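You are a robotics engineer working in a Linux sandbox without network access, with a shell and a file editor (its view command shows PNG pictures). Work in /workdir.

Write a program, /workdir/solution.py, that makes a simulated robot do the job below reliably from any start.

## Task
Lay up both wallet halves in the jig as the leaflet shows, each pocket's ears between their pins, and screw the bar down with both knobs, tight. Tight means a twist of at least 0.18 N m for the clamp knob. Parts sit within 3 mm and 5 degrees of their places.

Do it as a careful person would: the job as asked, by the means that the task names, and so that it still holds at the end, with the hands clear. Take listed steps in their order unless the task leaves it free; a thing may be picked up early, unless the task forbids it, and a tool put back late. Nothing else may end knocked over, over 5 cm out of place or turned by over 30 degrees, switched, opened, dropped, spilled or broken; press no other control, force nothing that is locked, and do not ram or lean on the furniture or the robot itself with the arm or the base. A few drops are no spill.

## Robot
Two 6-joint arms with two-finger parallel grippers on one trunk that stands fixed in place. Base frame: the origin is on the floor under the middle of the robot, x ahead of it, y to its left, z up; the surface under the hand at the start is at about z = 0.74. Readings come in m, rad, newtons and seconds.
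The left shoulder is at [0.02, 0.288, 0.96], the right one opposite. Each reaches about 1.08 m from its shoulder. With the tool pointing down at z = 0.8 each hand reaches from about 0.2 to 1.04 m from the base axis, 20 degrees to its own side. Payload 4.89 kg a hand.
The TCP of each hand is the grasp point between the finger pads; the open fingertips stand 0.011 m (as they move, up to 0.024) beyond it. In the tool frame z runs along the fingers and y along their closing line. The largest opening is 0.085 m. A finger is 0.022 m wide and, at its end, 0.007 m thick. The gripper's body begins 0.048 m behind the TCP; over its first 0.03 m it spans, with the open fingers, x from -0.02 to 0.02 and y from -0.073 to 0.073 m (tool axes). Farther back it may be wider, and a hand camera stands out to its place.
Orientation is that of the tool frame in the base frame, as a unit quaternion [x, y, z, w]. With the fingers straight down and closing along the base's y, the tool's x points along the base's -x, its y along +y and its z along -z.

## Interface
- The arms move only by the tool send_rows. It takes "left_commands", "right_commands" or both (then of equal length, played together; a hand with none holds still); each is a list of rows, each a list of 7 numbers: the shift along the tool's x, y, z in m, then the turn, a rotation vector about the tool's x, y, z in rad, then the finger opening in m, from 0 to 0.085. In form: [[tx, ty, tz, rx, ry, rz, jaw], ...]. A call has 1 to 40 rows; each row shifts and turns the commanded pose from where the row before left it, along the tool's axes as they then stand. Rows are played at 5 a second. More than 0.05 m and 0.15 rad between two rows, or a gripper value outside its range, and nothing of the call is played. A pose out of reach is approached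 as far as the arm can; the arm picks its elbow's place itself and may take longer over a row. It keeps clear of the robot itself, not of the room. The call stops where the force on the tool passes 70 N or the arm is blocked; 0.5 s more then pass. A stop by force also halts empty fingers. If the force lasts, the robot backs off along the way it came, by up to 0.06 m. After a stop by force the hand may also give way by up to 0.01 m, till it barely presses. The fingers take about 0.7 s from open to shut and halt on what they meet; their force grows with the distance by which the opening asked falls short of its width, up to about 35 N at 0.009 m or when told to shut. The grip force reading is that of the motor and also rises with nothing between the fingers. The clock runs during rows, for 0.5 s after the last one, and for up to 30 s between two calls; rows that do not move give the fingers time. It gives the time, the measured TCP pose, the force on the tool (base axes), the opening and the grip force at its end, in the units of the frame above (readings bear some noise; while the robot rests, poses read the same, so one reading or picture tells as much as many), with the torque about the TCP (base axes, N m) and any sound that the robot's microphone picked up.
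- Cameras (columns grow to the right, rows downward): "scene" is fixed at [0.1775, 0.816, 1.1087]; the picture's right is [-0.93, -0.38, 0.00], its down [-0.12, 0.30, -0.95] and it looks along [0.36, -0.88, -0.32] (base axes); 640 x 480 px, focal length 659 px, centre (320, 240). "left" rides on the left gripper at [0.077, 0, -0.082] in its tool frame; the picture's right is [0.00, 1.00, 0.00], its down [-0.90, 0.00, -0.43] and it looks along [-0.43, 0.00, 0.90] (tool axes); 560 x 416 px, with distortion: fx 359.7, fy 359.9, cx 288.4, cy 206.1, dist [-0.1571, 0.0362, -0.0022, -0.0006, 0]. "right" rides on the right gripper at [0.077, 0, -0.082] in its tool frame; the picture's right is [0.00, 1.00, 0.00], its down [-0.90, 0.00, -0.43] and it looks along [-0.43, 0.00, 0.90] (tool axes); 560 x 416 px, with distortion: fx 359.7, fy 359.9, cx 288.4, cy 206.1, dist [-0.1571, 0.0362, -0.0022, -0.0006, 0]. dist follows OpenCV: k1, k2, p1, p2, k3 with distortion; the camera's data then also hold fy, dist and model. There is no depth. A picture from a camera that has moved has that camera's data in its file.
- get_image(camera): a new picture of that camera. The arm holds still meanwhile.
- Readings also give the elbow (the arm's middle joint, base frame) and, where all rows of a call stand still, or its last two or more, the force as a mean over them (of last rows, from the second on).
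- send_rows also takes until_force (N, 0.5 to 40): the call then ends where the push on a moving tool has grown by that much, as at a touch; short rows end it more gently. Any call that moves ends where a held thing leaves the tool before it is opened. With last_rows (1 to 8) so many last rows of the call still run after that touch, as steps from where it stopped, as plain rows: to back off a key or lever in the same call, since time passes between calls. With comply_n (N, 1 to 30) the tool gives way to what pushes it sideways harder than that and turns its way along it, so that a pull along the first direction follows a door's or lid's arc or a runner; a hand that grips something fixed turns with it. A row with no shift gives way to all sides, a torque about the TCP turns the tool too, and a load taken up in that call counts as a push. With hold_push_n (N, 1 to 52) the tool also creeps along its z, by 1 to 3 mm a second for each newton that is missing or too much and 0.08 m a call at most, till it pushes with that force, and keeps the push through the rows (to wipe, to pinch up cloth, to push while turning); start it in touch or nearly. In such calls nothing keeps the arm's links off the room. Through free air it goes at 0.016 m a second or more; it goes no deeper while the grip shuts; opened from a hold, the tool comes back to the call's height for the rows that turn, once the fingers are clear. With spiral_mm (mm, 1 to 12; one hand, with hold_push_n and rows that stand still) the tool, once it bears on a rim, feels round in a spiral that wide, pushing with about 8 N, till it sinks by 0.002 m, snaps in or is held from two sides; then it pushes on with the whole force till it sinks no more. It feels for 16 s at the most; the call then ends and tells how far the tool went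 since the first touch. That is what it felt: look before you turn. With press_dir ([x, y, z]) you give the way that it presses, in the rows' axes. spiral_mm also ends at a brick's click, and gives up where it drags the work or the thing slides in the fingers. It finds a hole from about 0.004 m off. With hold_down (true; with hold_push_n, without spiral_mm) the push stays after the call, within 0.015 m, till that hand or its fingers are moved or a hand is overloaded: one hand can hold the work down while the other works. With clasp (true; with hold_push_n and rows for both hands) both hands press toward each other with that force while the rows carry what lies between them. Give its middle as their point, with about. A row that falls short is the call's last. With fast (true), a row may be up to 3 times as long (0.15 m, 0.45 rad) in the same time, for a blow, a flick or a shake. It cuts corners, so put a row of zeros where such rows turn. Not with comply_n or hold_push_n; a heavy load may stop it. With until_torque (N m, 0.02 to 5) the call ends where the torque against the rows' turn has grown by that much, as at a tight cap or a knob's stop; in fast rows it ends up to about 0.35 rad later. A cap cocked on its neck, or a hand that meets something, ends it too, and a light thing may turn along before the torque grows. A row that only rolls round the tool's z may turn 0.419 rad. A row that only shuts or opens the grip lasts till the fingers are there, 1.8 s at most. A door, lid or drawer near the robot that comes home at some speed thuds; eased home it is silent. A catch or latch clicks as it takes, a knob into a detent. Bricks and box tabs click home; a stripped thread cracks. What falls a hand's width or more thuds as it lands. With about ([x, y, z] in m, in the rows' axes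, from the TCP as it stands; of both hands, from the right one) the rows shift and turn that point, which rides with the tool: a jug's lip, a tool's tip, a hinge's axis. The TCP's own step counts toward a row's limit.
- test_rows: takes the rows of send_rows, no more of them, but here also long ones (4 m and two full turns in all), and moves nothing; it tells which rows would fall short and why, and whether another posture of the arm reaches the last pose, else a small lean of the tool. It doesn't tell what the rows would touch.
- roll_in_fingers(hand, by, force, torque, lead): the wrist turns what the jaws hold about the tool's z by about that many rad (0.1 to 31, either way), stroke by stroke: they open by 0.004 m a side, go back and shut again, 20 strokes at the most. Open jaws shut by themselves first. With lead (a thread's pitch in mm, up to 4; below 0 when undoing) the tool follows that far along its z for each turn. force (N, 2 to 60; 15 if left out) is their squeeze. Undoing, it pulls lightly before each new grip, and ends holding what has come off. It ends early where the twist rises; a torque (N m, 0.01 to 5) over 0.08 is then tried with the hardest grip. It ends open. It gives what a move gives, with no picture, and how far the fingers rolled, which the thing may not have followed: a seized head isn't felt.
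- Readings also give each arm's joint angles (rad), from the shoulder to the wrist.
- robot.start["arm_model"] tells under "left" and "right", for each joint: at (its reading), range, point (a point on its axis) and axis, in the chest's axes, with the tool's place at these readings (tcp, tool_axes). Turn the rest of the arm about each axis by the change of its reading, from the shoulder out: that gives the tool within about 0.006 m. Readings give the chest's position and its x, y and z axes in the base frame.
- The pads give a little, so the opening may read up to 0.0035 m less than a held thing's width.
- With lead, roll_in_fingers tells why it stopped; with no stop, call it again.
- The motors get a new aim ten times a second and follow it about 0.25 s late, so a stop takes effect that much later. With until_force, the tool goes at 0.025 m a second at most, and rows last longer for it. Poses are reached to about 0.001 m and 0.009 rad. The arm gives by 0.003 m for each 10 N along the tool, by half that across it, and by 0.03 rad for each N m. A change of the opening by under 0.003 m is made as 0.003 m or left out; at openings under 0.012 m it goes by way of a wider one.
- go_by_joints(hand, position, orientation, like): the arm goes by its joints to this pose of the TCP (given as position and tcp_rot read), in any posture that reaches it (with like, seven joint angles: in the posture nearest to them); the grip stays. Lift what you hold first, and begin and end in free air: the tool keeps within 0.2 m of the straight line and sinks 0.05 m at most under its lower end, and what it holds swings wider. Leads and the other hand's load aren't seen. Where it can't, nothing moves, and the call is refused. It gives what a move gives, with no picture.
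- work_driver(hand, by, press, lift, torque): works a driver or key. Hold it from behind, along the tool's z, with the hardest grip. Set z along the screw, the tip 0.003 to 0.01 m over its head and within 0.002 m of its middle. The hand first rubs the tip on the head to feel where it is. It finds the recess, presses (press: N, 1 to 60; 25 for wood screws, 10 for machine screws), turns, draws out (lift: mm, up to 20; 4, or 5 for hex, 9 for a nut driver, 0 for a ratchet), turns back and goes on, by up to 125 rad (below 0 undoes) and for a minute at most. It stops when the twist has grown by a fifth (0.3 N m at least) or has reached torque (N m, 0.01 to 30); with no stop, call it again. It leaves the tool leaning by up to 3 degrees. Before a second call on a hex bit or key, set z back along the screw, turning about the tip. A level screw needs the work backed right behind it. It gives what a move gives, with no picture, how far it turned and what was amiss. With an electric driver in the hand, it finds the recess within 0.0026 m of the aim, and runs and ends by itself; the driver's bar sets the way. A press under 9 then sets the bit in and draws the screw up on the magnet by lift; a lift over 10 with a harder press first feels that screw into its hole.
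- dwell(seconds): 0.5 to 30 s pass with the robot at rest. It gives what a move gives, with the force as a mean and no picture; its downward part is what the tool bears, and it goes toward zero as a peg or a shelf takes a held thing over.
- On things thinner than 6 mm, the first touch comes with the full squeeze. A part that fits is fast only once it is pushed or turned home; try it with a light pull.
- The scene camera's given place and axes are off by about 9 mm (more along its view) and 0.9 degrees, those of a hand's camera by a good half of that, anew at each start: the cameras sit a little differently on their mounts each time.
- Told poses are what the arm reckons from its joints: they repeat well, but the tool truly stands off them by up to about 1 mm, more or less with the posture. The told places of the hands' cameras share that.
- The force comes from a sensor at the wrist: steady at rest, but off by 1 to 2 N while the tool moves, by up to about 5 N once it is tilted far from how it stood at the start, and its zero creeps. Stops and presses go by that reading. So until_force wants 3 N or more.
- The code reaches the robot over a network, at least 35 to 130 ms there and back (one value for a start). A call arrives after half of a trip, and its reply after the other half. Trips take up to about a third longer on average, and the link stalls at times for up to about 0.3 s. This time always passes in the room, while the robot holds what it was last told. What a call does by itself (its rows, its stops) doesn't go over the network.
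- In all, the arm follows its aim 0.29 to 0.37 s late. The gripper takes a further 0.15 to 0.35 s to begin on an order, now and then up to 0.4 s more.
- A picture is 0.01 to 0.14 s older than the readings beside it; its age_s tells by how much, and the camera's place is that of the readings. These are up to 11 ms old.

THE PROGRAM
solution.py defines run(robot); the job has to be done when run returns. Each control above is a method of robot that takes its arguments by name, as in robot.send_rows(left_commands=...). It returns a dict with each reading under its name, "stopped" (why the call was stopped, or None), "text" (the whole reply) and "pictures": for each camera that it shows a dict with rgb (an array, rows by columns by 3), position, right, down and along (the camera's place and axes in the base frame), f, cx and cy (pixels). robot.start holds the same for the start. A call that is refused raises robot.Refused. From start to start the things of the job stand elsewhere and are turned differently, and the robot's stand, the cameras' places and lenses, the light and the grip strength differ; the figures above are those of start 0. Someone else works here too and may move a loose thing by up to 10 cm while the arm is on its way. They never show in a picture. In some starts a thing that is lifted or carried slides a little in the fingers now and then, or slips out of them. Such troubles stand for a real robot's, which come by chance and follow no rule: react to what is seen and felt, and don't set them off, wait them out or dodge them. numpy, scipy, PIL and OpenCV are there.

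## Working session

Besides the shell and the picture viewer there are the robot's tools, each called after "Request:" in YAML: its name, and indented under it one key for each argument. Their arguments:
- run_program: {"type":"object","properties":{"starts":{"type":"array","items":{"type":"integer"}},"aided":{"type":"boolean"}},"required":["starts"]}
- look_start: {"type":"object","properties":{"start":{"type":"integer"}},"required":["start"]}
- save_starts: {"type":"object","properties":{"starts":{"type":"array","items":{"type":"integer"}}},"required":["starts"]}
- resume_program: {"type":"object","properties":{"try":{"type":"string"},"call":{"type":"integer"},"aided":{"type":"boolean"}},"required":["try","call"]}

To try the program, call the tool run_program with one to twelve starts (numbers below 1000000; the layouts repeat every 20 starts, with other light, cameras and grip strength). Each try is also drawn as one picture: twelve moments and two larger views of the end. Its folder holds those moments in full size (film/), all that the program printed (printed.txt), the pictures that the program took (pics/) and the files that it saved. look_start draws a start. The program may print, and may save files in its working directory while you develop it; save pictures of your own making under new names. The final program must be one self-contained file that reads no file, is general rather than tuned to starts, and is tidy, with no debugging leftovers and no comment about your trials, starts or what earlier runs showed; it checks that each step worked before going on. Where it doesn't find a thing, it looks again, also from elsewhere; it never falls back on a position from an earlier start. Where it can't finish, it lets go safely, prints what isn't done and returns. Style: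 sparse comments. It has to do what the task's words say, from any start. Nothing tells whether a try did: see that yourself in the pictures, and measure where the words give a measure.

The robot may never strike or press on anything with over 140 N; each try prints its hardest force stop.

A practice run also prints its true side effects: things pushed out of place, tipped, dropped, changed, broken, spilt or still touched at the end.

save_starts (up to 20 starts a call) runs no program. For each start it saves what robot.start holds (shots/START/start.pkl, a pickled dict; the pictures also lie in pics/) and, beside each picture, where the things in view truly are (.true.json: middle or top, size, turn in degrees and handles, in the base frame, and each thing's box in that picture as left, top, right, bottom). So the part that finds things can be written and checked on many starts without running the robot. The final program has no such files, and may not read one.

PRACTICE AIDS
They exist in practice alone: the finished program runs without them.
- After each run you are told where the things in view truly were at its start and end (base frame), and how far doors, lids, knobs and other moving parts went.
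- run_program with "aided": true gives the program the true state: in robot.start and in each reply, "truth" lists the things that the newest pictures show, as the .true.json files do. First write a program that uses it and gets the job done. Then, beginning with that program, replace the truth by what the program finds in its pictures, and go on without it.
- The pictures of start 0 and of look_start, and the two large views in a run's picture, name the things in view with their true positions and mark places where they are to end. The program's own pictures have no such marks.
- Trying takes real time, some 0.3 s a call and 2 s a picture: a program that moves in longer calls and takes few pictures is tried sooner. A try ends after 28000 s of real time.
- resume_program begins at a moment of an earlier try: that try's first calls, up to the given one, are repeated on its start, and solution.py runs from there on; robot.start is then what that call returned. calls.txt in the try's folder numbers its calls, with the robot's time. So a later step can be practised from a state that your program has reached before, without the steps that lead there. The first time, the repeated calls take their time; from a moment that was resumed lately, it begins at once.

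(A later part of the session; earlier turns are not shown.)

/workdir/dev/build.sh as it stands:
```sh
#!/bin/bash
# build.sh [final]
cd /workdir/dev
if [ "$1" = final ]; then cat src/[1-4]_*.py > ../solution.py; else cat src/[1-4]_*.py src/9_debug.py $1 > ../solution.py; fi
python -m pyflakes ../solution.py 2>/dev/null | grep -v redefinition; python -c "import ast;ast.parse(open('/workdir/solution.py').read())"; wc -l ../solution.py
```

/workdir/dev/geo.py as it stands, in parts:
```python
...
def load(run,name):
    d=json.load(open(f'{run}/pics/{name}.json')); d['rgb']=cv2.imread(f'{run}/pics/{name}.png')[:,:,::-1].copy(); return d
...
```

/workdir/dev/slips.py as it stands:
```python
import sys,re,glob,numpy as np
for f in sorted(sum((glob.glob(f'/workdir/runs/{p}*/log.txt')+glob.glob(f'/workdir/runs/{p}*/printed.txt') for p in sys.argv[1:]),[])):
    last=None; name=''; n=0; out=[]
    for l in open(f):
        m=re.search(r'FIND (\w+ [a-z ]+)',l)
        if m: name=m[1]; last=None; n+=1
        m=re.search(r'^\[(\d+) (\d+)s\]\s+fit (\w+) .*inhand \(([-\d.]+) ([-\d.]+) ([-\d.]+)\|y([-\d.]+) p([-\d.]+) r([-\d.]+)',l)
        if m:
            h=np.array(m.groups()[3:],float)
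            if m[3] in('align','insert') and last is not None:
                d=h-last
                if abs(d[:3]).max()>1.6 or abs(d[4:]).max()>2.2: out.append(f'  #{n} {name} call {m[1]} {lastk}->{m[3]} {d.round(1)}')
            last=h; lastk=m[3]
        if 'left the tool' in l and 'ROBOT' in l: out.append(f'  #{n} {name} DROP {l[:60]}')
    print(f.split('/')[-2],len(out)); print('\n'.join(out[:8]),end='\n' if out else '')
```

Request:
run_program:
  starts: [85,180,126,90,91,92,93,94]
  aided: true

```text
start 85: the program ran to its end; ended at 1024 s after 346 calls; force stops 0; side effects: none; picture: runs/034_start85/film.png
truly, at the start (base frame, m): wallet jig middle [0.525, 0.02, 0.77], turned -90.0 degrees; black lining middle [0.516, 0.435, 0.759], turned -94.0 degrees; tan skived pocket middle [0.376, 0.342, 0.759], turned -94.0 degrees; natural skived pocket middle [0.369, 0.24, 0.759], turned -94.0 degrees; tan skived pocket middle [0.382, 0.444, 0.759], turned -94.0 degrees; red tooled pocket middle [0.489, 0.335, 0.759], turned -94.0 degrees; black lining middle [0.518, -0.4, 0.759], turned -90.0 degrees; tan skived pocket middle [0.384, -0.401, 0.759], turned -90.0 degrees; natural skived pocket middle [0.383, -0.197, 0.759], turned -90.0 degrees; tan skived pocket middle [0.383, -0.299, 0.759], turned -90.0 degrees; red tooled pocket middle [0.497, -0.298, 0.759], turned -90.0 degrees; clamp bar middle [0.623, -0.297, 0.757], turned -90.0 degrees; clamp knob middle [0.483, 0.233, 0.757], turned -94.0 degrees; clamp knob middle [0.497, -0.196, 0.757], turned -90.0 degrees; parts board middle [0.477, 0.336, 0.749], turned -94.0 degrees; parts board middle [0.485, -0.298, 0.749], turned -90.0 degrees
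truly, at the end (base frame, m): wallet jig middle [0.524, 0.02, 0.77], turned -90.0 degrees; black lining middle [0.526, 0.076, 0.768], turned -90.0 degrees; tan skived pocket middle [0.508, 0.075, 0.773], turned -90.0 degrees; natural skived pocket middle [0.522, 0.075, 0.771], turned -90.0 degrees; tan skived pocket middle [0.535, 0.075, 0.769], turned -90.0 degrees; red tooled pocket middle [0.498, 0.075, 0.774], turned -90.0 degrees; black lining middle [0.527, -0.036, 0.768], turned -90.0 degrees; tan skived pocket middle [0.535, -0.037, 0.769], turned -90.0 degrees; natural skived pocket middle [0.522, -0.038, 0.771], turned -89.0 degrees; tan skived pocket middle [0.508, -0.038, 0.773], turned -89.0 degrees; red tooled pocket middle [0.498, -0.037, 0.774], turned -90.0 degrees; clamp bar middle [0.503, 0.019, 0.783], turned -90.0 degrees; clamp knob middle [0.502, 0.13, 0.799], turned -127.0 degrees; clamp knob middle [0.503, -0.09, 0.799], turned -119.0 degrees; parts board middle [0.485, -0.299, 0.749], turned -90.0 degrees; parts board middle [0.477, 0.336, 0.749], turned -94.0 degrees

start 180: the program ran to its end; ended at 1001 s after 342 calls; force stops 0; side effects: none; picture: runs/034_start180/film.png
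truly, at the start (base frame, m): wallet jig middle [0.625, -0.08, 0.77], turned -90.0 degrees; black lining middle [0.612, 0.331, 0.759], turned -93.0 degrees; tan skived pocket middle [0.473, 0.236, 0.759], turned -93.0 degrees; natural skived pocket middle [0.468, 0.134, 0.759], turned -93.0 degrees; tan skived pocket middle [0.478, 0.338, 0.759], turned -93.0 degrees; red tooled pocket middle [0.587, 0.23, 0.759], turned -93.0 degrees; black lining middle [0.606, -0.492, 0.759], turned -93.0 degrees; tan skived pocket middle [0.472, -0.486, 0.759], turned -93.0 degrees; natural skived pocket middle [0.482, -0.282, 0.759], turned -93.0 degrees; tan skived pocket middle [0.477, -0.384, 0.759], turned -93.0 degrees; red tooled pocket middle [0.591, -0.39, 0.759], turned -93.0 degrees; clamp bar middle [0.716, -0.396, 0.757], turned -93.0 degrees; clamp knob middle [0.582, 0.128, 0.757], turned -93.0 degrees; clamp knob middle [0.596, -0.288, 0.757], turned -93.0 degrees; parts board middle [0.575, 0.231, 0.749], turned -93.0 degrees; parts board middle [0.579, -0.389, 0.749], turned -93.0 degrees
truly, at the end (base frame, m): wallet jig middle [0.624, -0.08, 0.77], turned -90.0 degrees; black lining middle [0.625, -0.024, 0.768], turned -90.0 degrees; tan skived pocket middle [0.607, -0.024, 0.773], turned -90.0 degrees; natural skived pocket middle [0.621, -0.024, 0.771], turned -90.0 degrees; tan skived pocket middle [0.635, -0.024, 0.769], turned -90.0 degrees; red tooled pocket middle [0.597, -0.024, 0.774], turned -90.0 degrees; black lining middle [0.626, -0.136, 0.768], turned -90.0 degrees; tan skived pocket middle [0.635, -0.137, 0.769], turned -89.0 degrees; natural skived pocket middle [0.621, -0.137, 0.771], turned -89.0 degrees; tan skived pocket middle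 [0.607, -0.137, 0.773], turned -89.0 degrees; red tooled pocket middle [0.597, -0.136, 0.774], turned -90.0 degrees; clamp bar middle [0.602, -0.081, 0.783], turned -90.0 degrees; clamp knob middle [0.602, 0.03, 0.799], turned -118.0 degrees; clamp knob middle [0.602, -0.19, 0.799], turned -125.0 degrees; parts board middle [0.579, -0.389, 0.749], turned -93.0 degrees; parts board middle [0.575, 0.231, 0.749], turned -93.0 degrees

start 126: the program ran to its end; ended at 972 s after 344 calls; force stops 0; side effects: none; picture: runs/034_start126/film.png
truly, at the start (base frame, m): wallet jig middle [0.575, -0.08, 0.77], turned -90.0 degrees; black lining middle [0.555, 0.329, 0.759], turned -88.0 degrees; tan skived pocket middle [0.424, 0.223, 0.759], turned -88.0 degrees; natural skived pocket middle [0.427, 0.121, 0.759], turned -88.0 degrees; tan skived pocket middle [0.421, 0.325, 0.759], turned -88.0 degrees; red tooled pocket middle [0.538, 0.226, 0.759], turned -88.0 degrees; black lining middle [0.572, -0.485, 0.759], turned -92.0 degrees; tan skived pocket middle [0.439, -0.479, 0.759], turned -92.0 degrees; natural skived pocket middle [0.446, -0.276, 0.759], turned -92.0 degrees; tan skived pocket middle [0.442, -0.378, 0.759], turned -92.0 degrees; red tooled pocket middle [0.556, -0.382, 0.759], turned -92.0 degrees; clamp bar middle [0.682, -0.387, 0.757], turned -92.0 degrees; clamp knob middle [0.541, 0.124, 0.757], turned -88.0 degrees; clamp knob middle [0.553, -0.288, 0.757], turned -51.0 degrees; parts board middle [0.544, -0.381, 0.749], turned -92.0 degrees; wallet leaflet middle [0.826, 0.013, 0.873], turned -90.0 degrees
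truly, at the end (base frame, m): wallet jig middle [0.575, -0.08, 0.77], turned -90.0 degrees; black lining middle [0.577, -0.024, 0.768], turned -90.0 degrees; tan skived pocket middle [0.558, -0.024, 0.773], turned -90.0 degrees; natural skived pocket middle [0.572, -0.024, 0.771], turned -90.0 degrees; tan skived pocket middle [0.586, -0.023, 0.769], turned -90.0 degrees; red tooled pocket middle [0.548, -0.024, 0.774], turned -90.0 degrees; black lining middle [0.577, -0.135, 0.768], turned -90.0 degrees; tan skived pocket middle [0.558, -0.136, 0.773], turned -90.0 degrees; natural skived pocket middle [0.572, -0.136, 0.771], turned -90.0 degrees; tan skived pocket middle [0.586, -0.135, 0.769], turned -90.0 degrees; red tooled pocket middle [0.548, -0.136, 0.774], turned -90.0 degrees; clamp bar middle [0.553, -0.08, 0.783], turned -90.0 degrees; clamp knob middle [0.553, 0.03, 0.799], turned -122.0 degrees; clamp knob middle [0.553, -0.19, 0.799], turned -78.0 degrees; parts board middle [0.526, 0.226, 0.749], turned -88.0 degrees; parts board middle [0.544, -0.381, 0.749], turned -92.0 degrees

start 90: the program ran to its end; ended at 969 s after 344 calls; force stops 0; side effects: none; picture: runs/034_start90/film.png
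truly, at the start (base frame, m): wallet jig middle [0.575, 0.02, 0.77], turned -90.0 degrees; black lining middle [0.568, 0.433, 0.759], turned -89.0 degrees; tan skived pocket middle [0.435, 0.329, 0.759], turned -89.0 degrees; natural skived pocket middle [0.437, 0.227, 0.759], turned -89.0 degrees; tan skived pocket middle [0.434, 0.431, 0.759], turned -89.0 degrees; red tooled pocket middle [0.549, 0.331, 0.759], turned -89.0 degrees; black lining middle [0.569, -0.412, 0.759], turned -86.0 degrees; tan skived pocket middle [0.436, -0.422, 0.759], turned -86.0 degrees; natural skived pocket middle [0.42, -0.218, 0.759], turned -86.0 degrees; tan skived pocket middle [0.428, -0.32, 0.759], turned -86.0 degrees; red tooled pocket middle [0.542, -0.311, 0.759], turned -86.0 degrees; clamp bar middle [0.667, -0.302, 0.757], turned -86.0 degrees; clamp knob middle [0.551, 0.229, 0.757], turned -89.0 degrees; clamp knob middle [0.521, -0.204, 0.757], turned 119.0 degrees; parts board middle [0.53, -0.312, 0.749], turned -86.0 degrees; parts board middle [0.537, 0.331, 0.749], turned -89.0 degrees
truly, at the end (base frame, m): wallet jig middle [0.574, 0.02, 0.77], turned -90.0 degrees; black lining middle [0.576, 0.076, 0.768], turned -90.0 degrees; tan skived pocket middle [0.585, 0.076, 0.769], turned -90.0 degrees; natural skived pocket middle [0.571, 0.076, 0.771], turned -91.0 degrees; tan skived pocket middle [0.557, 0.076, 0.773], turned -90.0 degrees; red tooled pocket middle [0.547, 0.076, 0.774], turned -90.0 degrees; black lining middle [0.575, -0.036, 0.768], turned -91.0 degrees; tan skived pocket middle [0.556, -0.036, 0.773], turned -90.0 degrees; natural skived pocket middle [0.57, -0.037, 0.771], turned -90.0 degrees; tan skived pocket middle [0.584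, -0.036, 0.769], turned -90.0 degrees; red tooled pocket middle [0.546, -0.036, 0.774], turned -90.0 degrees; clamp bar middle [0.552, 0.02, 0.783], turned -90.0 degrees; clamp knob middle [0.552, 0.13, 0.799], turned -123.0 degrees; clamp knob middle [0.551, -0.09, 0.799], turned 93.0 degrees; parts board middle [0.53, -0.312, 0.749], turned -86.0 degrees; parts board middle [0.537, 0.331, 0.749], turned -89.0 degrees

start 91: the program ran to its end; ended at 964 s after 344 calls; force stops 0; side effects: none; picture: runs/034_start91/film.png
truly, at the start (base frame, m): wallet jig middle [0.725, 0.02, 0.77], turned -90.0 degrees; black lining middle [0.73, 0.419, 0.759], turned -90.0 degrees; tan skived pocket middle [0.596, 0.317, 0.759], turned -90.0 degrees; natural skived pocket middle [0.596, 0.215, 0.759], turned -90.0 degrees; tan skived pocket middle [0.596, 0.419, 0.759], turned -90.0 degrees; red tooled pocket middle [0.71, 0.317, 0.759], turned -90.0 degrees; black lining middle [0.7, -0.404, 0.759], turned -92.0 degrees; tan skived pocket middle [0.566, -0.399, 0.759], turned -92.0 degrees; natural skived pocket middle [0.574, -0.195, 0.759], turned -92.0 degrees; tan skived pocket middle [0.57, -0.297, 0.759], turned -92.0 degrees; red tooled pocket middle [0.684, -0.301, 0.759], turned -92.0 degrees; clamp bar middle [0.81, -0.306, 0.757], turned -92.0 degrees; clamp knob middle [0.71, 0.215, 0.757], turned -90.0 degrees; clamp knob middle [0.688, -0.2, 0.757], turned -92.0 degrees; parts board middle [0.672, -0.301, 0.749], turned -92.0 degrees; parts board middle [0.698, 0.317, 0.749], turned -90.0 degrees
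truly, at the end (base frame, m): wallet jig middle [0.724, 0.021, 0.77], turned -90.0 degrees; black lining middle [0.726, 0.076, 0.768], turned -90.0 degrees; tan skived pocket middle [0.707, 0.075, 0.773], turned -89.0 degrees; natural skived pocket middle [0.721, 0.075, 0.771], turned -89.0 degrees; tan skived pocket middle [0.735, 0.075, 0.769], turned -90.0 degrees; red tooled pocket middle [0.697, 0.076, 0.774], turned -90.0 degrees; black lining middle [0.726, -0.035, 0.768], turned -90.0 degrees; tan skived pocket middle [0.734, -0.036, 0.769], turned -90.0 degrees; natural skived pocket middle [0.721, -0.037, 0.771], turned -89.0 degrees; tan skived pocket middle [0.707, -0.037, 0.772], turned -90.0 degrees; red tooled pocket middle [0.696, -0.036, 0.774], turned -90.0 degrees; clamp bar middle [0.702, 0.021, 0.783], turned -91.0 degrees; clamp knob middle [0.703, 0.131, 0.799], turned -121.0 degrees; clamp knob middle [0.701, -0.089, 0.799], turned -120.0 degrees; parts board middle [0.672, -0.301, 0.749], turned -92.0 degrees; parts board middle [0.698, 0.317, 0.749], turned -90.0 degrees

start 92: the program ran to its end; ended at 969 s after 344 calls; force stops 0; side effects: none; picture: runs/034_start92/film.png
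truly, at the start (base frame, m): wallet jig middle [0.625, 0.02, 0.77], turned -90.0 degrees; black lining middle [0.614, 0.43, 0.759], turned -93.0 degrees; tan skived pocket middle [0.475, 0.335, 0.759], turned -93.0 degrees; natural skived pocket middle [0.47, 0.233, 0.759], turned -93.0 degrees; tan skived pocket middle [0.48, 0.437, 0.759], turned -93.0 degrees; red tooled pocket middle [0.589, 0.329, 0.759], turned -93.0 degrees; black lining middle [0.621, -0.39, 0.759], turned -91.0 degrees; tan skived pocket middle [0.487, -0.388, 0.759], turned -91.0 degrees; natural skived pocket middle [0.489, -0.184, 0.759], turned -91.0 degrees; tan skived pocket middle [0.488, -0.286, 0.759], turned -91.0 degrees; red tooled pocket middle [0.602, -0.287, 0.759], turned -91.0 degrees; clamp bar middle [0.728, -0.289, 0.757], turned -91.0 degrees; clamp knob middle [0.584, 0.227, 0.757], turned -93.0 degrees; clamp knob middle [0.603, -0.185, 0.757], turned -91.0 degrees; parts board middle [0.577, 0.33, 0.749], turned -93.0 degrees; parts board middle [0.59, -0.287, 0.749], turned -91.0 degrees
truly, at the end (base frame, m): wallet jig middle [0.624, 0.02, 0.77], turned -90.0 degrees; black lining middle [0.627, 0.077, 0.768], turned -90.0 degrees; tan skived pocket middle [0.607, 0.075, 0.772], turned -90.0 degrees; natural skived pocket middle [0.621, 0.075, 0.771], turned -90.0 degrees; tan skived pocket middle [0.635, 0.075, 0.769], turned -90.0 degrees; red tooled pocket middle [0.597, 0.076, 0.774], turned -90.0 degrees; black lining middle [0.626, -0.035, 0.768], turned -90.0 degrees; tan skived pocket middle [0.636, -0.035, 0.769], turned -90.0 degrees; natural skived pocket middle [0.622, -0.036, 0.771], turned -90.0 degrees; tan skived pocket middle [0.607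, -0.035, 0.773], turned -90.0 degrees; red tooled pocket middle [0.597, -0.036, 0.774], turned -90.0 degrees; clamp bar middle [0.603, 0.02, 0.783], turned -90.0 degrees; clamp knob middle [0.603, 0.13, 0.799], turned -123.0 degrees; clamp knob middle [0.602, -0.09, 0.799], turned -122.0 degrees; parts board middle [0.577, 0.33, 0.749], turned -93.0 degrees; parts board middle [0.59, -0.287, 0.749], turned -91.0 degrees

start 93: the program ran to its end; ended at 965 s after 340 calls; force stops 0; side effects: none; picture: runs/034_start93/film.png
truly, at the start (base frame, m): wallet jig middle [0.575, 0.02, 0.77], turned -90.0 degrees; black lining middle [0.566, 0.419, 0.759], turned -90.0 degrees; tan skived pocket middle [0.432, 0.317, 0.759], turned -90.0 degrees; natural skived pocket middle [0.431, 0.215, 0.759], turned -90.0 degrees; tan skived pocket middle [0.432, 0.419, 0.759], turned -90.0 degrees; red tooled pocket middle [0.546, 0.317, 0.759], turned -90.0 degrees; black lining middle [0.578, -0.392, 0.759], turned -91.0 degrees; tan skived pocket middle [0.444, -0.39, 0.759], turned -91.0 degrees; natural skived pocket middle [0.447, -0.186, 0.759], turned -91.0 degrees; tan skived pocket middle [0.446, -0.288, 0.759], turned -91.0 degrees; red tooled pocket middle [0.56, -0.289, 0.759], turned -91.0 degrees; clamp bar middle [0.686, -0.291, 0.757], turned -91.0 degrees; clamp knob middle [0.545, 0.215, 0.757], turned -90.0 degrees; clamp knob middle [0.561, -0.187, 0.757], turned -91.0 degrees; parts board middle [0.534, 0.317, 0.749], turned -90.0 degrees; parts board middle [0.548, -0.289, 0.749], turned -91.0 degrees
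truly, at the end (base frame, m): wallet jig middle [0.574, 0.021, 0.77], turned -90.0 degrees; black lining middle [0.576, 0.076, 0.768], turned -90.0 degrees; tan skived pocket middle [0.586, 0.076, 0.769], turned -90.0 degrees; natural skived pocket middle [0.572, 0.076, 0.771], turned -90.0 degrees; tan skived pocket middle [0.558, 0.077, 0.773], turned -90.0 degrees; red tooled pocket middle [0.547, 0.077, 0.774], turned -90.0 degrees; black lining middle [0.576, -0.035, 0.768], turned -90.0 degrees; tan skived pocket middle [0.586, -0.035, 0.769], turned -90.0 degrees; natural skived pocket middle [0.572, -0.035, 0.771], turned -90.0 degrees; tan skived pocket middle [0.557, -0.036, 0.773], turned -90.0 degrees; red tooled pocket middle [0.547, -0.036, 0.774], turned -90.0 degrees; clamp bar middle [0.552, 0.02, 0.783], turned -90.0 degrees; clamp knob middle [0.552, 0.131, 0.799], turned -127.0 degrees; clamp knob middle [0.552, -0.089, 0.799], turned -119.0 degrees; parts board middle [0.534, 0.317, 0.749], turned -90.0 degrees; parts board middle [0.548, -0.289, 0.749], turned -91.0 degrees

start 94: the program ran to its end; ended at 984 s after 340 calls; force stops 0; side effects: none; picture: runs/034_start94/film.png
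truly, at the start (base frame, m): wallet jig middle [0.525, 0.02, 0.77], turned -90.0 degrees; black lining middle [0.52, 0.423, 0.759], turned -90.0 degrees; tan skived pocket middle [0.386, 0.321, 0.759], turned -90.0 degrees; natural skived pocket middle [0.386, 0.219, 0.759], turned -90.0 degrees; tan skived pocket middle [0.386, 0.423, 0.759], turned -90.0 degrees; red tooled pocket middle [0.5, 0.321, 0.759], turned -90.0 degrees; black lining middle [0.532, -0.387, 0.759], turned -90.0 degrees; tan skived pocket middle [0.398, -0.387, 0.759], turned -90.0 degrees; natural skived pocket middle [0.398, -0.183, 0.759], turned -90.0 degrees; tan skived pocket middle [0.398, -0.285, 0.759], turned -90.0 degrees; red tooled pocket middle [0.512, -0.285, 0.759], turned -90.0 degrees; clamp bar middle [0.638, -0.285, 0.757], turned -90.0 degrees; clamp knob middle [0.5, 0.219, 0.757], turned -90.0 degrees; clamp knob middle [0.512, -0.183, 0.757], turned -90.0 degrees; parts board middle [0.488, 0.321, 0.749], turned -90.0 degrees; parts board middle [0.5, -0.285, 0.749], turned -90.0 degrees
truly, at the end (base frame, m): wallet jig middle [0.524, 0.02, 0.77], turned -90.0 degrees; black lining middle [0.526, 0.076, 0.768], turned -90.0 degrees; tan skived pocket middle [0.507, 0.076, 0.773], turned -90.0 degrees; natural skived pocket middle [0.522, 0.076, 0.771], turned -90.0 degrees; tan skived pocket middle [0.535, 0.076, 0.769], turned -90.0 degrees; red tooled pocket middle [0.497, 0.076, 0.774], turned -90.0 degrees; black lining middle [0.526, -0.035, 0.768], turned -90.0 degrees; tan skived pocket middle [0.535, -0.037, 0.769], turned -90.0 degrees; natural skived pocket middle [0.521, -0.037, 0.771], turned -90.0 degrees; tan skived pocket middle [0.507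, -0.037, 0.773], turned -90.0 degrees; red tooled pocket middle [0.497, -0.036, 0.774], turned -90.0 degrees; clamp bar middle [0.502, 0.02, 0.783], turned -90.0 degrees; clamp knob middle [0.502, 0.13, 0.799], turned -119.0 degrees; clamp knob middle [0.502, -0.09, 0.799], turned -119.0 degrees; parts board middle [0.488, 0.321, 0.749], turned -90.0 degrees; parts board middle [0.5, -0.285, 0.749], turned -90.0 degrees
```

View /workdir/runs/034_start85/film.png

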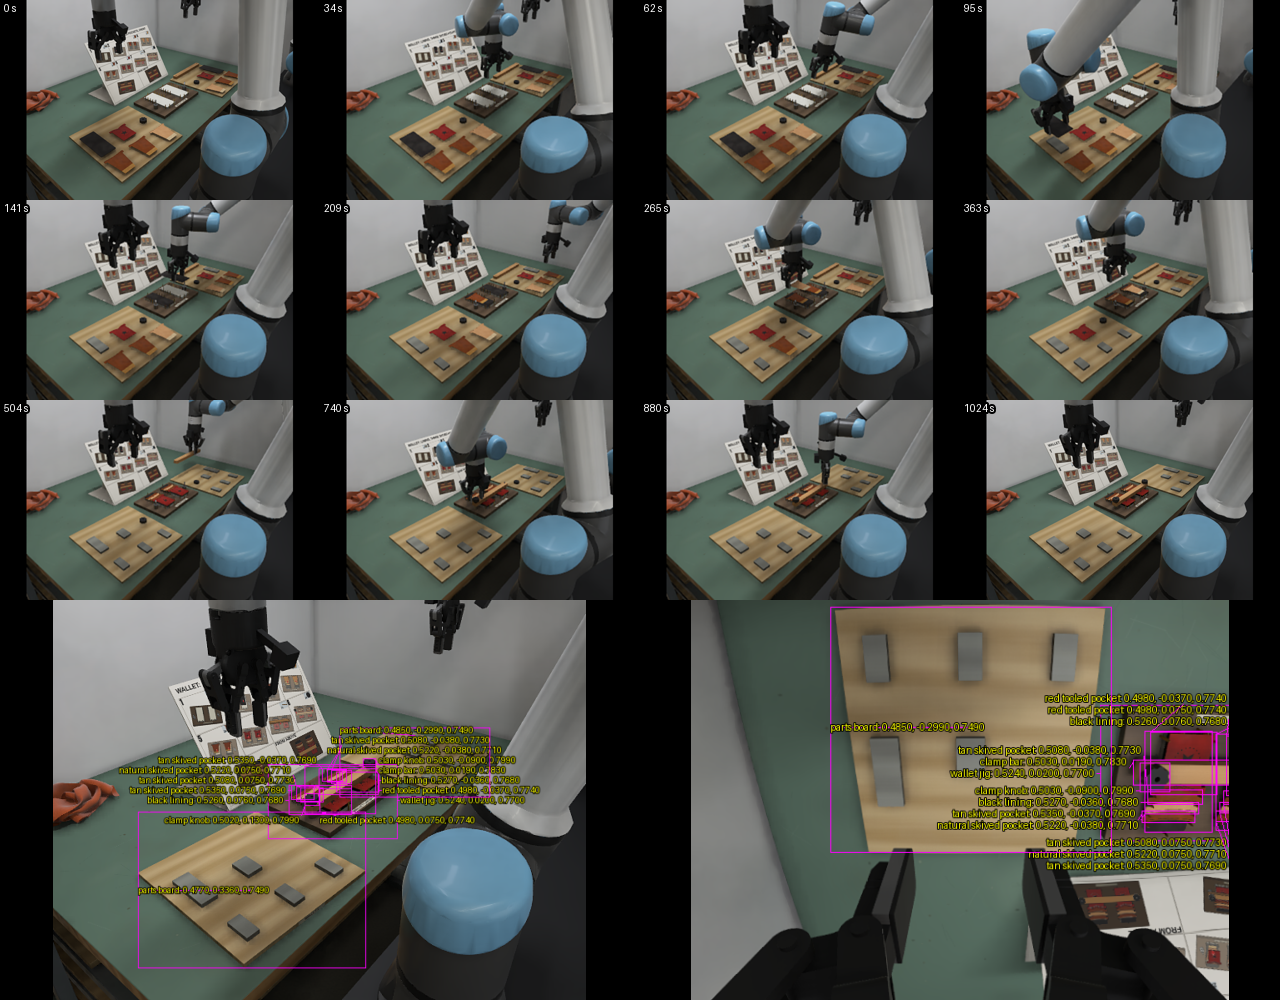

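```bash
cd /workdir; grep -c TROUBLE runs/034*/log.txt; python dev/slips.py 034 2>&1 | tail -30; grep -h "roll_in" runs/034_start85/log.txt | cut -c1-330; python - <<'E'
import json
t=json.load(open('shots/0/pics/000_scene.true.json'))
print([ (k['name'],k.get('box')) for k in (t if isinstance(t,list) else t['things']) if 'leaf' in k['name']])
E
ls dev
```

```text
runs/034_start126/log.txt:0
runs/034_start180/log.txt:0
runs/034_start85/log.txt:0
runs/034_start90/log.txt:0
runs/034_start91/log.txt:0
runs/034_start92/log.txt:0
runs/034_start93/log.txt:0
runs/034_start94/log.txt:0
034_start180 2
  #5 left natural pocket  call 128 take->align [-0.4 -0.1 -0.7 -0.   3.5 -0.2]
  #5 left natural pocket  call 130 align->align [ 0.3  0.   0.9 -0.  -3.1 -0.1]
034_start180 0
034_start85 4
  #5 left natural pocket  call 128 take->align [-0.4  0.1 -1.4  0.   3.6  0. ]
  #5 left natural pocket  call 132 align->align [ 0.2  0.   1.1 -0.1 -3.  -0. ]
  #6 right natural pocket  call 154 take->align [-0.6  0.4 -1.4  0.   3.  -0. ]
  #6 right natural pocket  call 156 align->align [ 0.2  0.1  1.1  0.3 -2.8  0.4]
034_start85 0
034_start90 3
  #3 left tan pocket  call 84 take->align [-0.1  0.2 -2.1  0.2 -2.5  0. ]
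  #7 left tan pocket  call 174 take->align [ 0.1  0.  -2.3  0.2 -2.8  0.2]
  #13 right knob  call 321 take->align [ 0.1  0.9 -3.2  0.2 -0.  -0.3]
034_start90 0
034_start91 4
  #5 left natural pocket  call 128 take->align [-0.3  0.3 -1.4  0.5  3.1  0.8]
  #5 left natural pocket  call 130 align->align [ 0.1 -0.1  1.1 -0.2 -2.7 -0.1]
  #6 right natural pocket  call 152 take->align [-0.3 -0.1 -1.4 -0.1  3.2 -0.1]
  #6 right natural pocket  call 154 align->align [ 0.2  0.1  0.9  0.2 -2.7 -0. ]
034_start91 0
034_start92 3
  #4 right tan pocket  call 106 take->align [-0.1  0.2 -3.5  0.1 -3.7  0.8]
  #5 left natural pocket  call 130 take->align [ 0.  -0.3 -3.4  0.1 -4.  -0.3]
  #6 right natural pocket  call 154 take->align [-0.1  0.4 -2.1 -0.  -2.3  0.1]
034_start92 0
034_start93 0
034_start93 0
034_start94 0
034_start94 0
[303 624s]   ROBOT roll_in_fingers ['fingers rolled: 14.992', 'strokes: 6'] [0.5023, 0.1298, 0.8239] [1.2, -0.8, -0.3] 0.0437
[304 690s]   ROBOT roll_in_fingers ['fingers rolled: 14.992', 'strokes: 6'] [0.5025, 0.1301, 0.8223] [1.3, -1.4, 0.0] 0.0437
[305 740s]   ROBOT roll_in_fingers ['fingers rolled: 7.854', 'strokes: 5', 'stopped: the twist at the wrist rose to the torque asked for'] [0.5019, 0.1303, 0.8215] [0.9, -0.9, -0.3] 0.0437
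[306 753s]   ROBOT roll_in_fingers ['fingers rolled: 0.0', 'strokes: 2', 'stopped: the twist at the wrist rose to the torque asked for'] [0.5019, 0.1303, 0.8214] [1.1, -0.9, -0.1] 0.0437
[307 768s]   ROBOT roll_in_fingers ['fingers rolled: 0.349', 'strokes: 2', 'stopped: the twist at the wrist rose to the torque asked for'] [0.5019, 0.1303, 0.8213] [0.9, -1.0, -0.3] 0.0433
[337 880s]   ROBOT roll_in_fingers ['fingers rolled: 14.992', 'strokes: 7'] [0.5029, -0.0899, 0.8215] [0.7, 0.1, -0.7] 0.0437
[338 938s]   ROBOT roll_in_fingers ['fingers rolled: 14.992', 'strokes: 6'] [0.5031, -0.0901, 0.82] [1.0, 0.8, 0.0] 0.0437
[339 987s]   ROBOT roll_in_fingers ['fingers rolled: 7.61', 'strokes: 5', 'stopped: the twist at the wrist rose to the torque asked for'] [0.5029, -0.0903, 0.8191] [0.9, 0.4, 0.1] 0.0429
[340 1000s]   ROBOT roll_in_fingers ['fingers rolled: 0.0', 'strokes: 2', 'stopped: the twist at the wrist rose to the torque asked for'] [0.5028, -0.0903, 0.819] [0.7, 0.0, -0.3] 0.0437
[341 1014s]   ROBOT roll_in_fingers ['fingers rolled: 0.262', 'strokes: 2', 'stopped: the twist at the wrist rose to the torque asked for'] [0.5028, -0.0903, 0.8189] [1.4, 0.1, -0.3] 0.0433
[]
all_left.png
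all_right.png
all_scene.png
ba.py
bot.txt
build.sh
chk.py
col.py
ds.py
fix12.npy
fix12.pkl
geo.py
lay.py
lib.py
m.png
m2.png
mk_resume.py
mont.py
o1.py
o1.txt
o2.py
o2.txt
r42.py
slips.py
src
src_v1
src_v2
src_v3
src_v4
t1.py
t10.py
t11.py
t12.py
t13.py
t14.py
t15.py
t16.py
t17.py
t18.py
t19.py
t2.py
t20.py
t3.py
t4.py
t5.py
t6.py
t7.py
t8.py
t9.py
x1.py
x2.py
x3.py
x4.py
x5.py
x6.py
x7.py
```

```bash
cd /workdir; cat > /tmp/leaf.py <<'E'
import json,glob,pickle,cv2,numpy as np
best={}
for p in glob.glob('shots/*/pics/*.true.json'):
    s=int(p.split('/')[1]); t=json.load(open(p)); t=t if isinstance(t,list) else t['things']
    for k in t:
        if 'leaflet' in k['name'] and 'scene' in p:
            best.setdefault(s%20,[]).append((s,k))
print({l:len(v) for l,v in sorted(best.items())})
print(best[sorted(best)[0]][0])
E
python /tmp/leaf.py; ls shots/0/pics start0/pics; ls runs/034_start85/pics | head -8
```

```text
{0: 1, 1: 4, 4: 1, 5: 5, 6: 3, 9: 1, 10: 1, 13: 1, 14: 1, 16: 1}
(140, {'name': 'wallet leaflet', 'centre': [0.88, -0.069, 0.873], 'size': [0.42, 0.193, 0.265], 'yaw': -88.0, 'tilt': 0, 'foot_top_z': [0.74, 1.005], 'box': [19, 82, 246, 285]})
shots/0/pics:
000_left.json
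000_left.png
000_left.true.json
000_right.json
000_right.png
000_right.true.json
000_scene.json
000_scene.png
000_scene.true.json

start0/pics:
000_left.json
000_left.png
000_right.json
000_right.png
000_scene.json
000_scene.png
000_left.json
000_left.png
000_right.json
000_right.png
000_scene.json
000_scene.png
003_left.json
003_left.png
```

```bash
cd /workdir; cat > /tmp/leaf.py <<'E'
import json,glob,pickle,cv2,numpy as np
# per layout, the scene picture in which most of the white leaflet shows
tiles=[]
for l in range(20):
    cand=[]
    for p in glob.glob('shots/*/pics/000_scene.png')+glob.glob('runs/0[23]*/film/*.png')*0:
        s=int(p.split('/')[1])
        if s%20!=l: continue
        im=cv2.imread(p); cand.append((s,im))
    s,im=min(cand,key=lambda c:c[0])
    tiles.append(cv2.putText(im[0:330,0:400].copy(),str(s),(4,20),0,.7,(0,255,255),2))
m=np.vstack([np.hstack(tiles[i*5:i*5+5]) for i in range(4)])
cv2.imwrite('/tmp/leaf.png',m); print(m.shape)
E
python /tmp/leaf.py
```

```text
(1320, 2000, 3)
```

View /tmp/leaf.png

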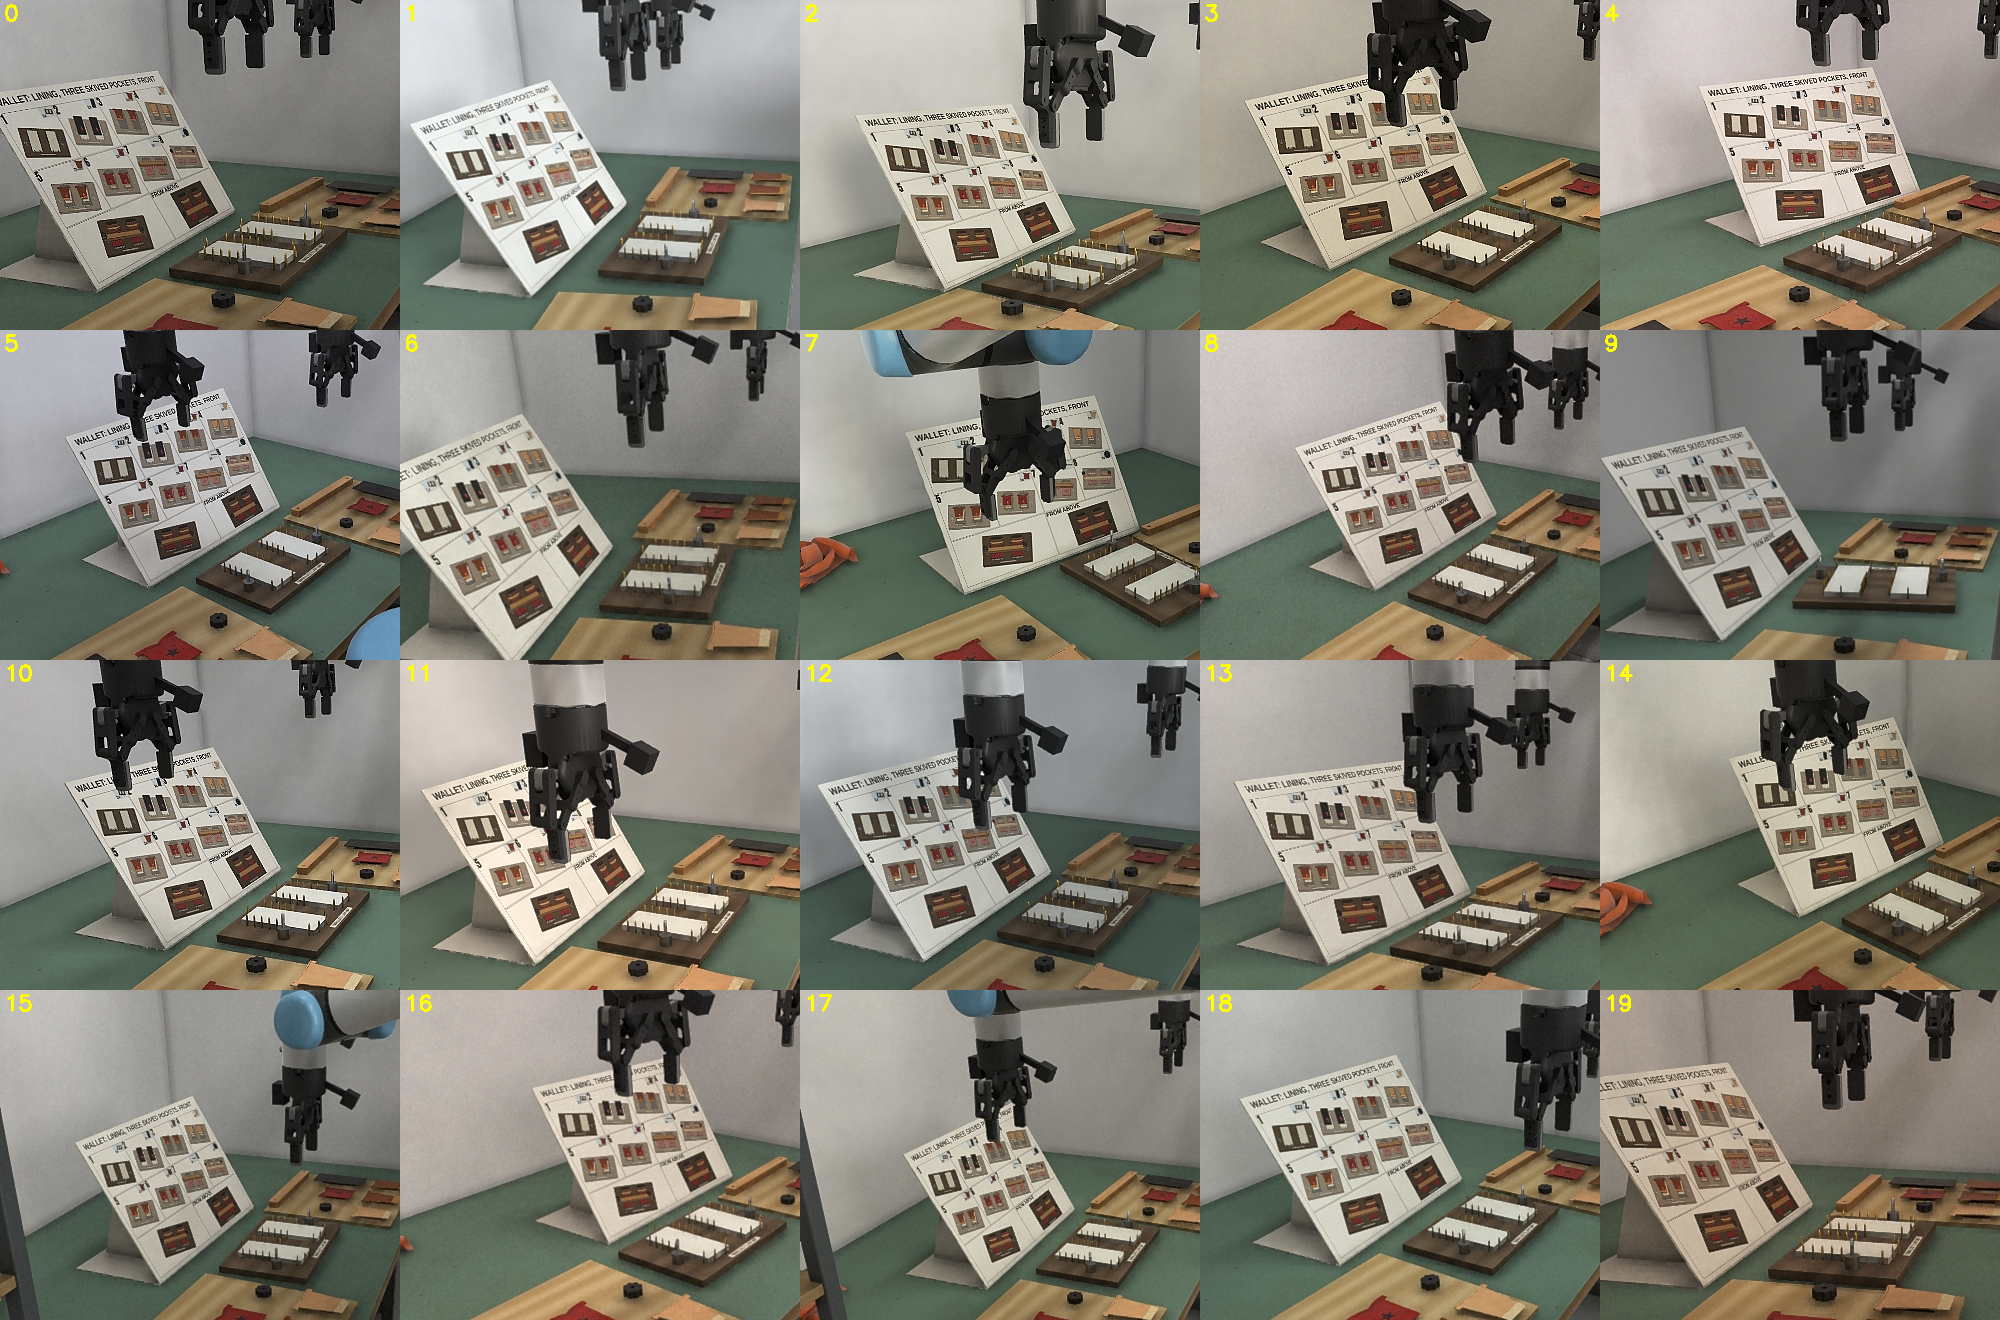

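```bash
cd /workdir; ls -d runs/0{1[6-9],2[0-3],25,26,34}_* | wc -l; grep -H TROUBLE runs/0{1[6-9],2[0-3],25,26,34}_*/log.txt 2>/dev/null | sed -E 's/runs\/([0-9]+_start[0-9]+)\/log.txt:\[[0-9]+ [0-9]+s\]/\1/' | sort | uniq -c | cut -c1-140; cat dev/x6.py
```

```text
54
      2 023_start51 TROUBLE the clamp bar has moved
      5 023_start51 TROUBLE the knob has moved
      3 025_start71 TROUBLE the clamp bar has moved
      1 025_start71 TROUBLE the clamp bar is not seen in the fingers
      1 025_start72 TROUBLE the knob has moved
      1 025_start80 TROUBLE the lining is not seen in the fingers
      6 026_start85 TROUBLE the natural pocket is not in the fingers
      1 026_start88 TROUBLE the clamp bar is not in the fingers

# deliberate drops
_S = {'done': set(), 'step': 0, 'stage': None}
_install = Job.install
def _inst(self, arm, part, place):
    _S['step'] += 1
    if 'rng' not in _S: _S['rng'] = np.random.default_rng(int(abs(arm.robot.start['left_position'][0]) * 1e5))
    _S['stage'] = _S['rng'].choice(STAGES); _S['part'] = part
    return _install(self, arm, part, place)
Job.install = _inst
def _drop(arm):
    _log('DROP', _S['step'], _S['stage'], _S['part'].shape.name); print('DROP', _S['step'], _S['stage'], end='; '); _S['stage'] = None
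    j = arm.jaw; arm.jaw = min(OPEN, _S['part'].width + 3 * MM); arm.send([np.zeros(6)] * 3); arm.grip(j)
_move = Arm.move
def _mv(self, target, step=0.04, touch=None):
    f = _sys._getframe(1).f_code.co_name
    if _S['stage'] == 'A' and f == 'take' and target[2, 3] > self.pose[2, 3] + .04:
        _move(self, raised(self.pose, .02), .015); _drop(self); return False
    if _S['stage'] in ('B', 'D') and f == 'go' and _sys._getframe(2).f_code.co_name == 'align' and target[2, 3] < self.pose[2, 3] - .02 and norm((target - self.pose)[:2, 3]) < .02:
        _move(self, raised(target, .0 if _S['stage'] == 'B' else .015), step); _drop(self); self.reply['stopped'] = 'dropped'; return False
    return _move(self, target, step, touch)
Arm.move = _mv
STAGES = ['A', 'B']
```

```bash
cd /workdir; for r in 025_start80 026_start88 025_start71; do echo == $r; grep -n -B6 -A9 "not seen\|not in the" runs/$r/log.txt | cut -c1-220; done
```

```text
== 025_start80
9-[40 95s]   jig (624.8 -78.2 740.2|y0.24 p0.02 r-0.04) q0.92/232
10-[42 97s]   fit align (627.1 -22.0 840.5|y0.25 p-0.02 r-0.33) q0.82/64 inhand (21.3 0.3 -18.4|y-0.01 p6.62 r-1.30)   TRUE err [ 0.1  2.  -0.7] yaw -90.0 tilt 1
11-[42 97s]   jig (625.0 -78.2 740.0|y0.17 p0.07 r-0.05) q0.95/255
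12-[44 99s]   fit align (621.5 -22.4 784.0|y0.27 p-0.23 r0.05) q0.83/67 inhand (16.4 0.3 -17.9|y0.01 p6.66 r-1.27)   TRUE err [-5.5  1.6 -0.2] yaw -90.0 tilt 1
13-[44 99s]   jig (625.0 -78.2 740.2|y0.17 p0.06 r-0.10) q0.88/130
14-[46 100s]   fit align None best q0.82 inhand None 
15:[46 100s] TROUBLE the lining is not seen in the fingers
16-[50 113s]   ROBOT send_rows ["stopped in row 12 (left hand): the force on the tool changed by as much as was asked; the commanded pose now lies on the row's line, as far along as the tool got"] [0.591, 0.3317, 0.7819]
17-[54 122s] JIG True (624.1 -78.7 740.0|y0.22 p-0.00 r0.00) best q0.96   TRUE err [-0.9  1.3  0. ] yaw -90.0 tilt 0
18-[56 129s]   fit inspect None best q0.32 inhand None 
19-[56 129s]   jig (624.9 -78.1 740.2|y0.27 p0.09 r-0.02) q0.94/245
20-[58 132s]   fit inspect None best q0.36 inhand None 
21-[58 132s]   jig (624.9 -78.2 740.3|y0.24 p0.15 r-0.01) q0.94/485
22-[60 135s]   fit inspect None best q0.32 inhand None 
23-[60 135s]   jig (624.9 -78.2 740.1|y0.23 p0.10 r0.02) q0.87/770
24-[60 135s] INSPECT left lining None
== 026_start88
125-[249 447s]   jig (723.6 19.4 740.2|y-0.03 p-0.08 r0.02) q0.80/133
126-[249 447s] INSPECT right red pocket (array([ 0.2,  0.1,  0.2, -2.6, -0.7,  1.9]), np.True_)
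127-[255 460s]   fit find (814.0 -292.6 749.0|y90.81 p-0.00 r-0.00) q1.00/126 inhand (53.7 -1.0 -106.2|y0.28 p-0.09 r-0.17)   TRUE err [-1.  -0.6 -0. ] yaw -89.0 tilt 0
128-[255 460s] FIND right clamp bar (814.0 -292.6 749.0|y90.81 p-0.00 r0.00) q1.00/126   TRUE err [-1.  -0.6 -0. ] yaw -89.0 tilt 0
129-[258 465s]   fit take (814.2 -292.5 749.0|y90.80 p-0.00 r0.00) q0.97/73 inhand (53.7 0.2 -27.6|y0.29 p-0.09 r-0.17)   TRUE err [-0.8 -0.5 -0. ] yaw -89.0 tilt 0
130-[260 469s]   ROBOT send_rows ['stopped in row 9 (right hand): the held thing left the tool; the commanded pose is now the measured one'] [0.8151, -0.3467, 0.8584] [-0.5, -0.2, 0.2] 0.0147
131:[260 469s] TROUBLE the clamp bar is not in the fingers
132-[264 477s] JIG True (723.7 19.3 740.0|y-0.10 p0.00 r0.00) best q0.92   TRUE err [-1.3 -0.7  0. ] yaw -90.0 tilt 0
133-[270 493s]   fit find (814.3 -298.8 749.0|y89.54 p-0.00 r-0.00) q1.00/126 inhand (54.1 -0.1 -107.1|y0.28 p0.05 r0.16)   TRUE err [-0.7 -0.8 -0. ] yaw -90.0 tilt 0
134-[270 493s] FIND right clamp bar (814.3 -298.8 749.0|y89.54 p-0.00 r0.00) q1.00/126   TRUE err [-0.7 -0.8 -0. ] yaw -90.0 tilt 0
135-[273 498s]   fit take (814.3 -298.8 749.0|y89.55 p-0.00 r0.00) q0.93/74 inhand (53.0 -0.3 -27.7|y0.30 p0.02 r0.14)   TRUE err [-0.7 -0.8 -0. ] yaw -90.0 tilt 0
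136-[278 510s]   fit align (702.5 20.4 840.3|y89.36 p-0.47 r0.29) q0.94/58 inhand (53.2 -0.1 -27.6|y0.11 p-0.31 r0.14)   TRUE err [-0.5 -0.7  0.3] yaw -91.0 tilt 0
137-[278 510s]   jig (723.7 19.1 739.9|y0.00 p0.04 r0.12) q0.81/155
138-[280 512s]   fit align (702.1 20.2 804.3|y89.86 p0.04 r0.11) q0.92/55 inhand (53.4 -0.0 -27.6|y0.10 p-0.27 r0.24)   TRUE err [-0.8 -0.8 -0.7] yaw -90.0 tilt 0
139-[280 512s]   jig (723.7 19.1 739.9|y-0.04 p0.03 r0.12) q0.82/116
140-[283 518s]   fit insert (702.7 19.0 775.9|y89.85 p-0.25 r0.10) q0.78/49 inhand (53.2 -0.1 -27.2|y0.10 p-0.56 r0.21)   TRUE err [-0.2 -1.  -0.1] yaw -90.0 tilt 0
== 025_start71
135-[273 510s]   fit find (808.4 -306.8 749.0|y87.78 p0.00 r0.00) q1.00/128 inhand (53.4 0.9 -107.8|y0.09 p0.06 r-0.07)   TRUE err [-1.6 -0.8  0. ] yaw -92.0 tilt 0
136-[273 510s] FIND right clamp bar (808.4 -306.8 749.0|y87.78 p-0.00 r-0.00) q1.00/128   TRUE err [-1.6 -0.8 -0. ] yaw -92.0 tilt 0
137-[276 514s]   fit take (808.2 -307.0 749.0|y87.77 p-0.00 r-0.00) q0.98/76 inhand (53.1 0.2 -28.0|y0.12 p0.07 r-0.07)   TRUE err [-1.8 -1.  -0. ] yaw -92.0 tilt 0
138-[281 526s]   fit align (702.6 18.2 834.3|y90.16 p4.12 r0.00) q0.95/61 inhand (52.8 0.5 -32.4|y0.09 p3.91 r-0.07)   TRUE err [-1.4 -0.2  0.3] yaw -90.0 tilt 5
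139-[281 526s]   jig (724.0 19.3 740.4|y0.11 p-0.08 r0.17) q0.77/165
140-[283 528s]   fit align None best q1.00 inhand None 
141:[283 528s] TROUBLE the clamp bar is not seen in the fingers
142-[290 548s] JIG True (724.8 19.2 740.0|y-0.01 p0.00 r0.00) best q0.93   TRUE err [-0.2 -0.8  0. ] yaw -90.0 tilt 0
143-[292 556s]   fit inspect None best q0.40 inhand None 
144-[292 556s]   jig (724.1 19.2 740.5|y0.11 p-0.05 r0.18) q0.64/157
145-[294 559s]   fit inspect None best q0.27 inhand None 
146-[294 559s]   jig (724.2 19.2 740.6|y0.06 p-0.06 r0.18) q0.68/347
147-[296 561s]   fit inspect None best q0.28 inhand None 
148-[296 561s]   jig (724.2 19.3 740.4|y0.05 p-0.23 r0.22) q0.71/488
149-[296 561s] INSPECT right clamp bar None
150-[300 573s]   fit find (808.1 -306.4 749.0|y87.90 p-0.00 r-0.00) q1.00/128 inhand (53.6 0.6 -107.7|y0.15 p-0.24 r-0.05)   TRUE err [-0.9 -0.4  0. ] yaw -92.0 tilt 0
```

```bash
cd /workdir/dev; sed -e "s/raised(self.pose, .02), .015)/raised(self.pose, .06), .015)/" -e "s/^STAGES = .*/STAGES = ['A', 'D', 'N', 'N']/" x6.py > x8.py; ./build.sh x8.py
```

```text
1025 ../solution.py
```

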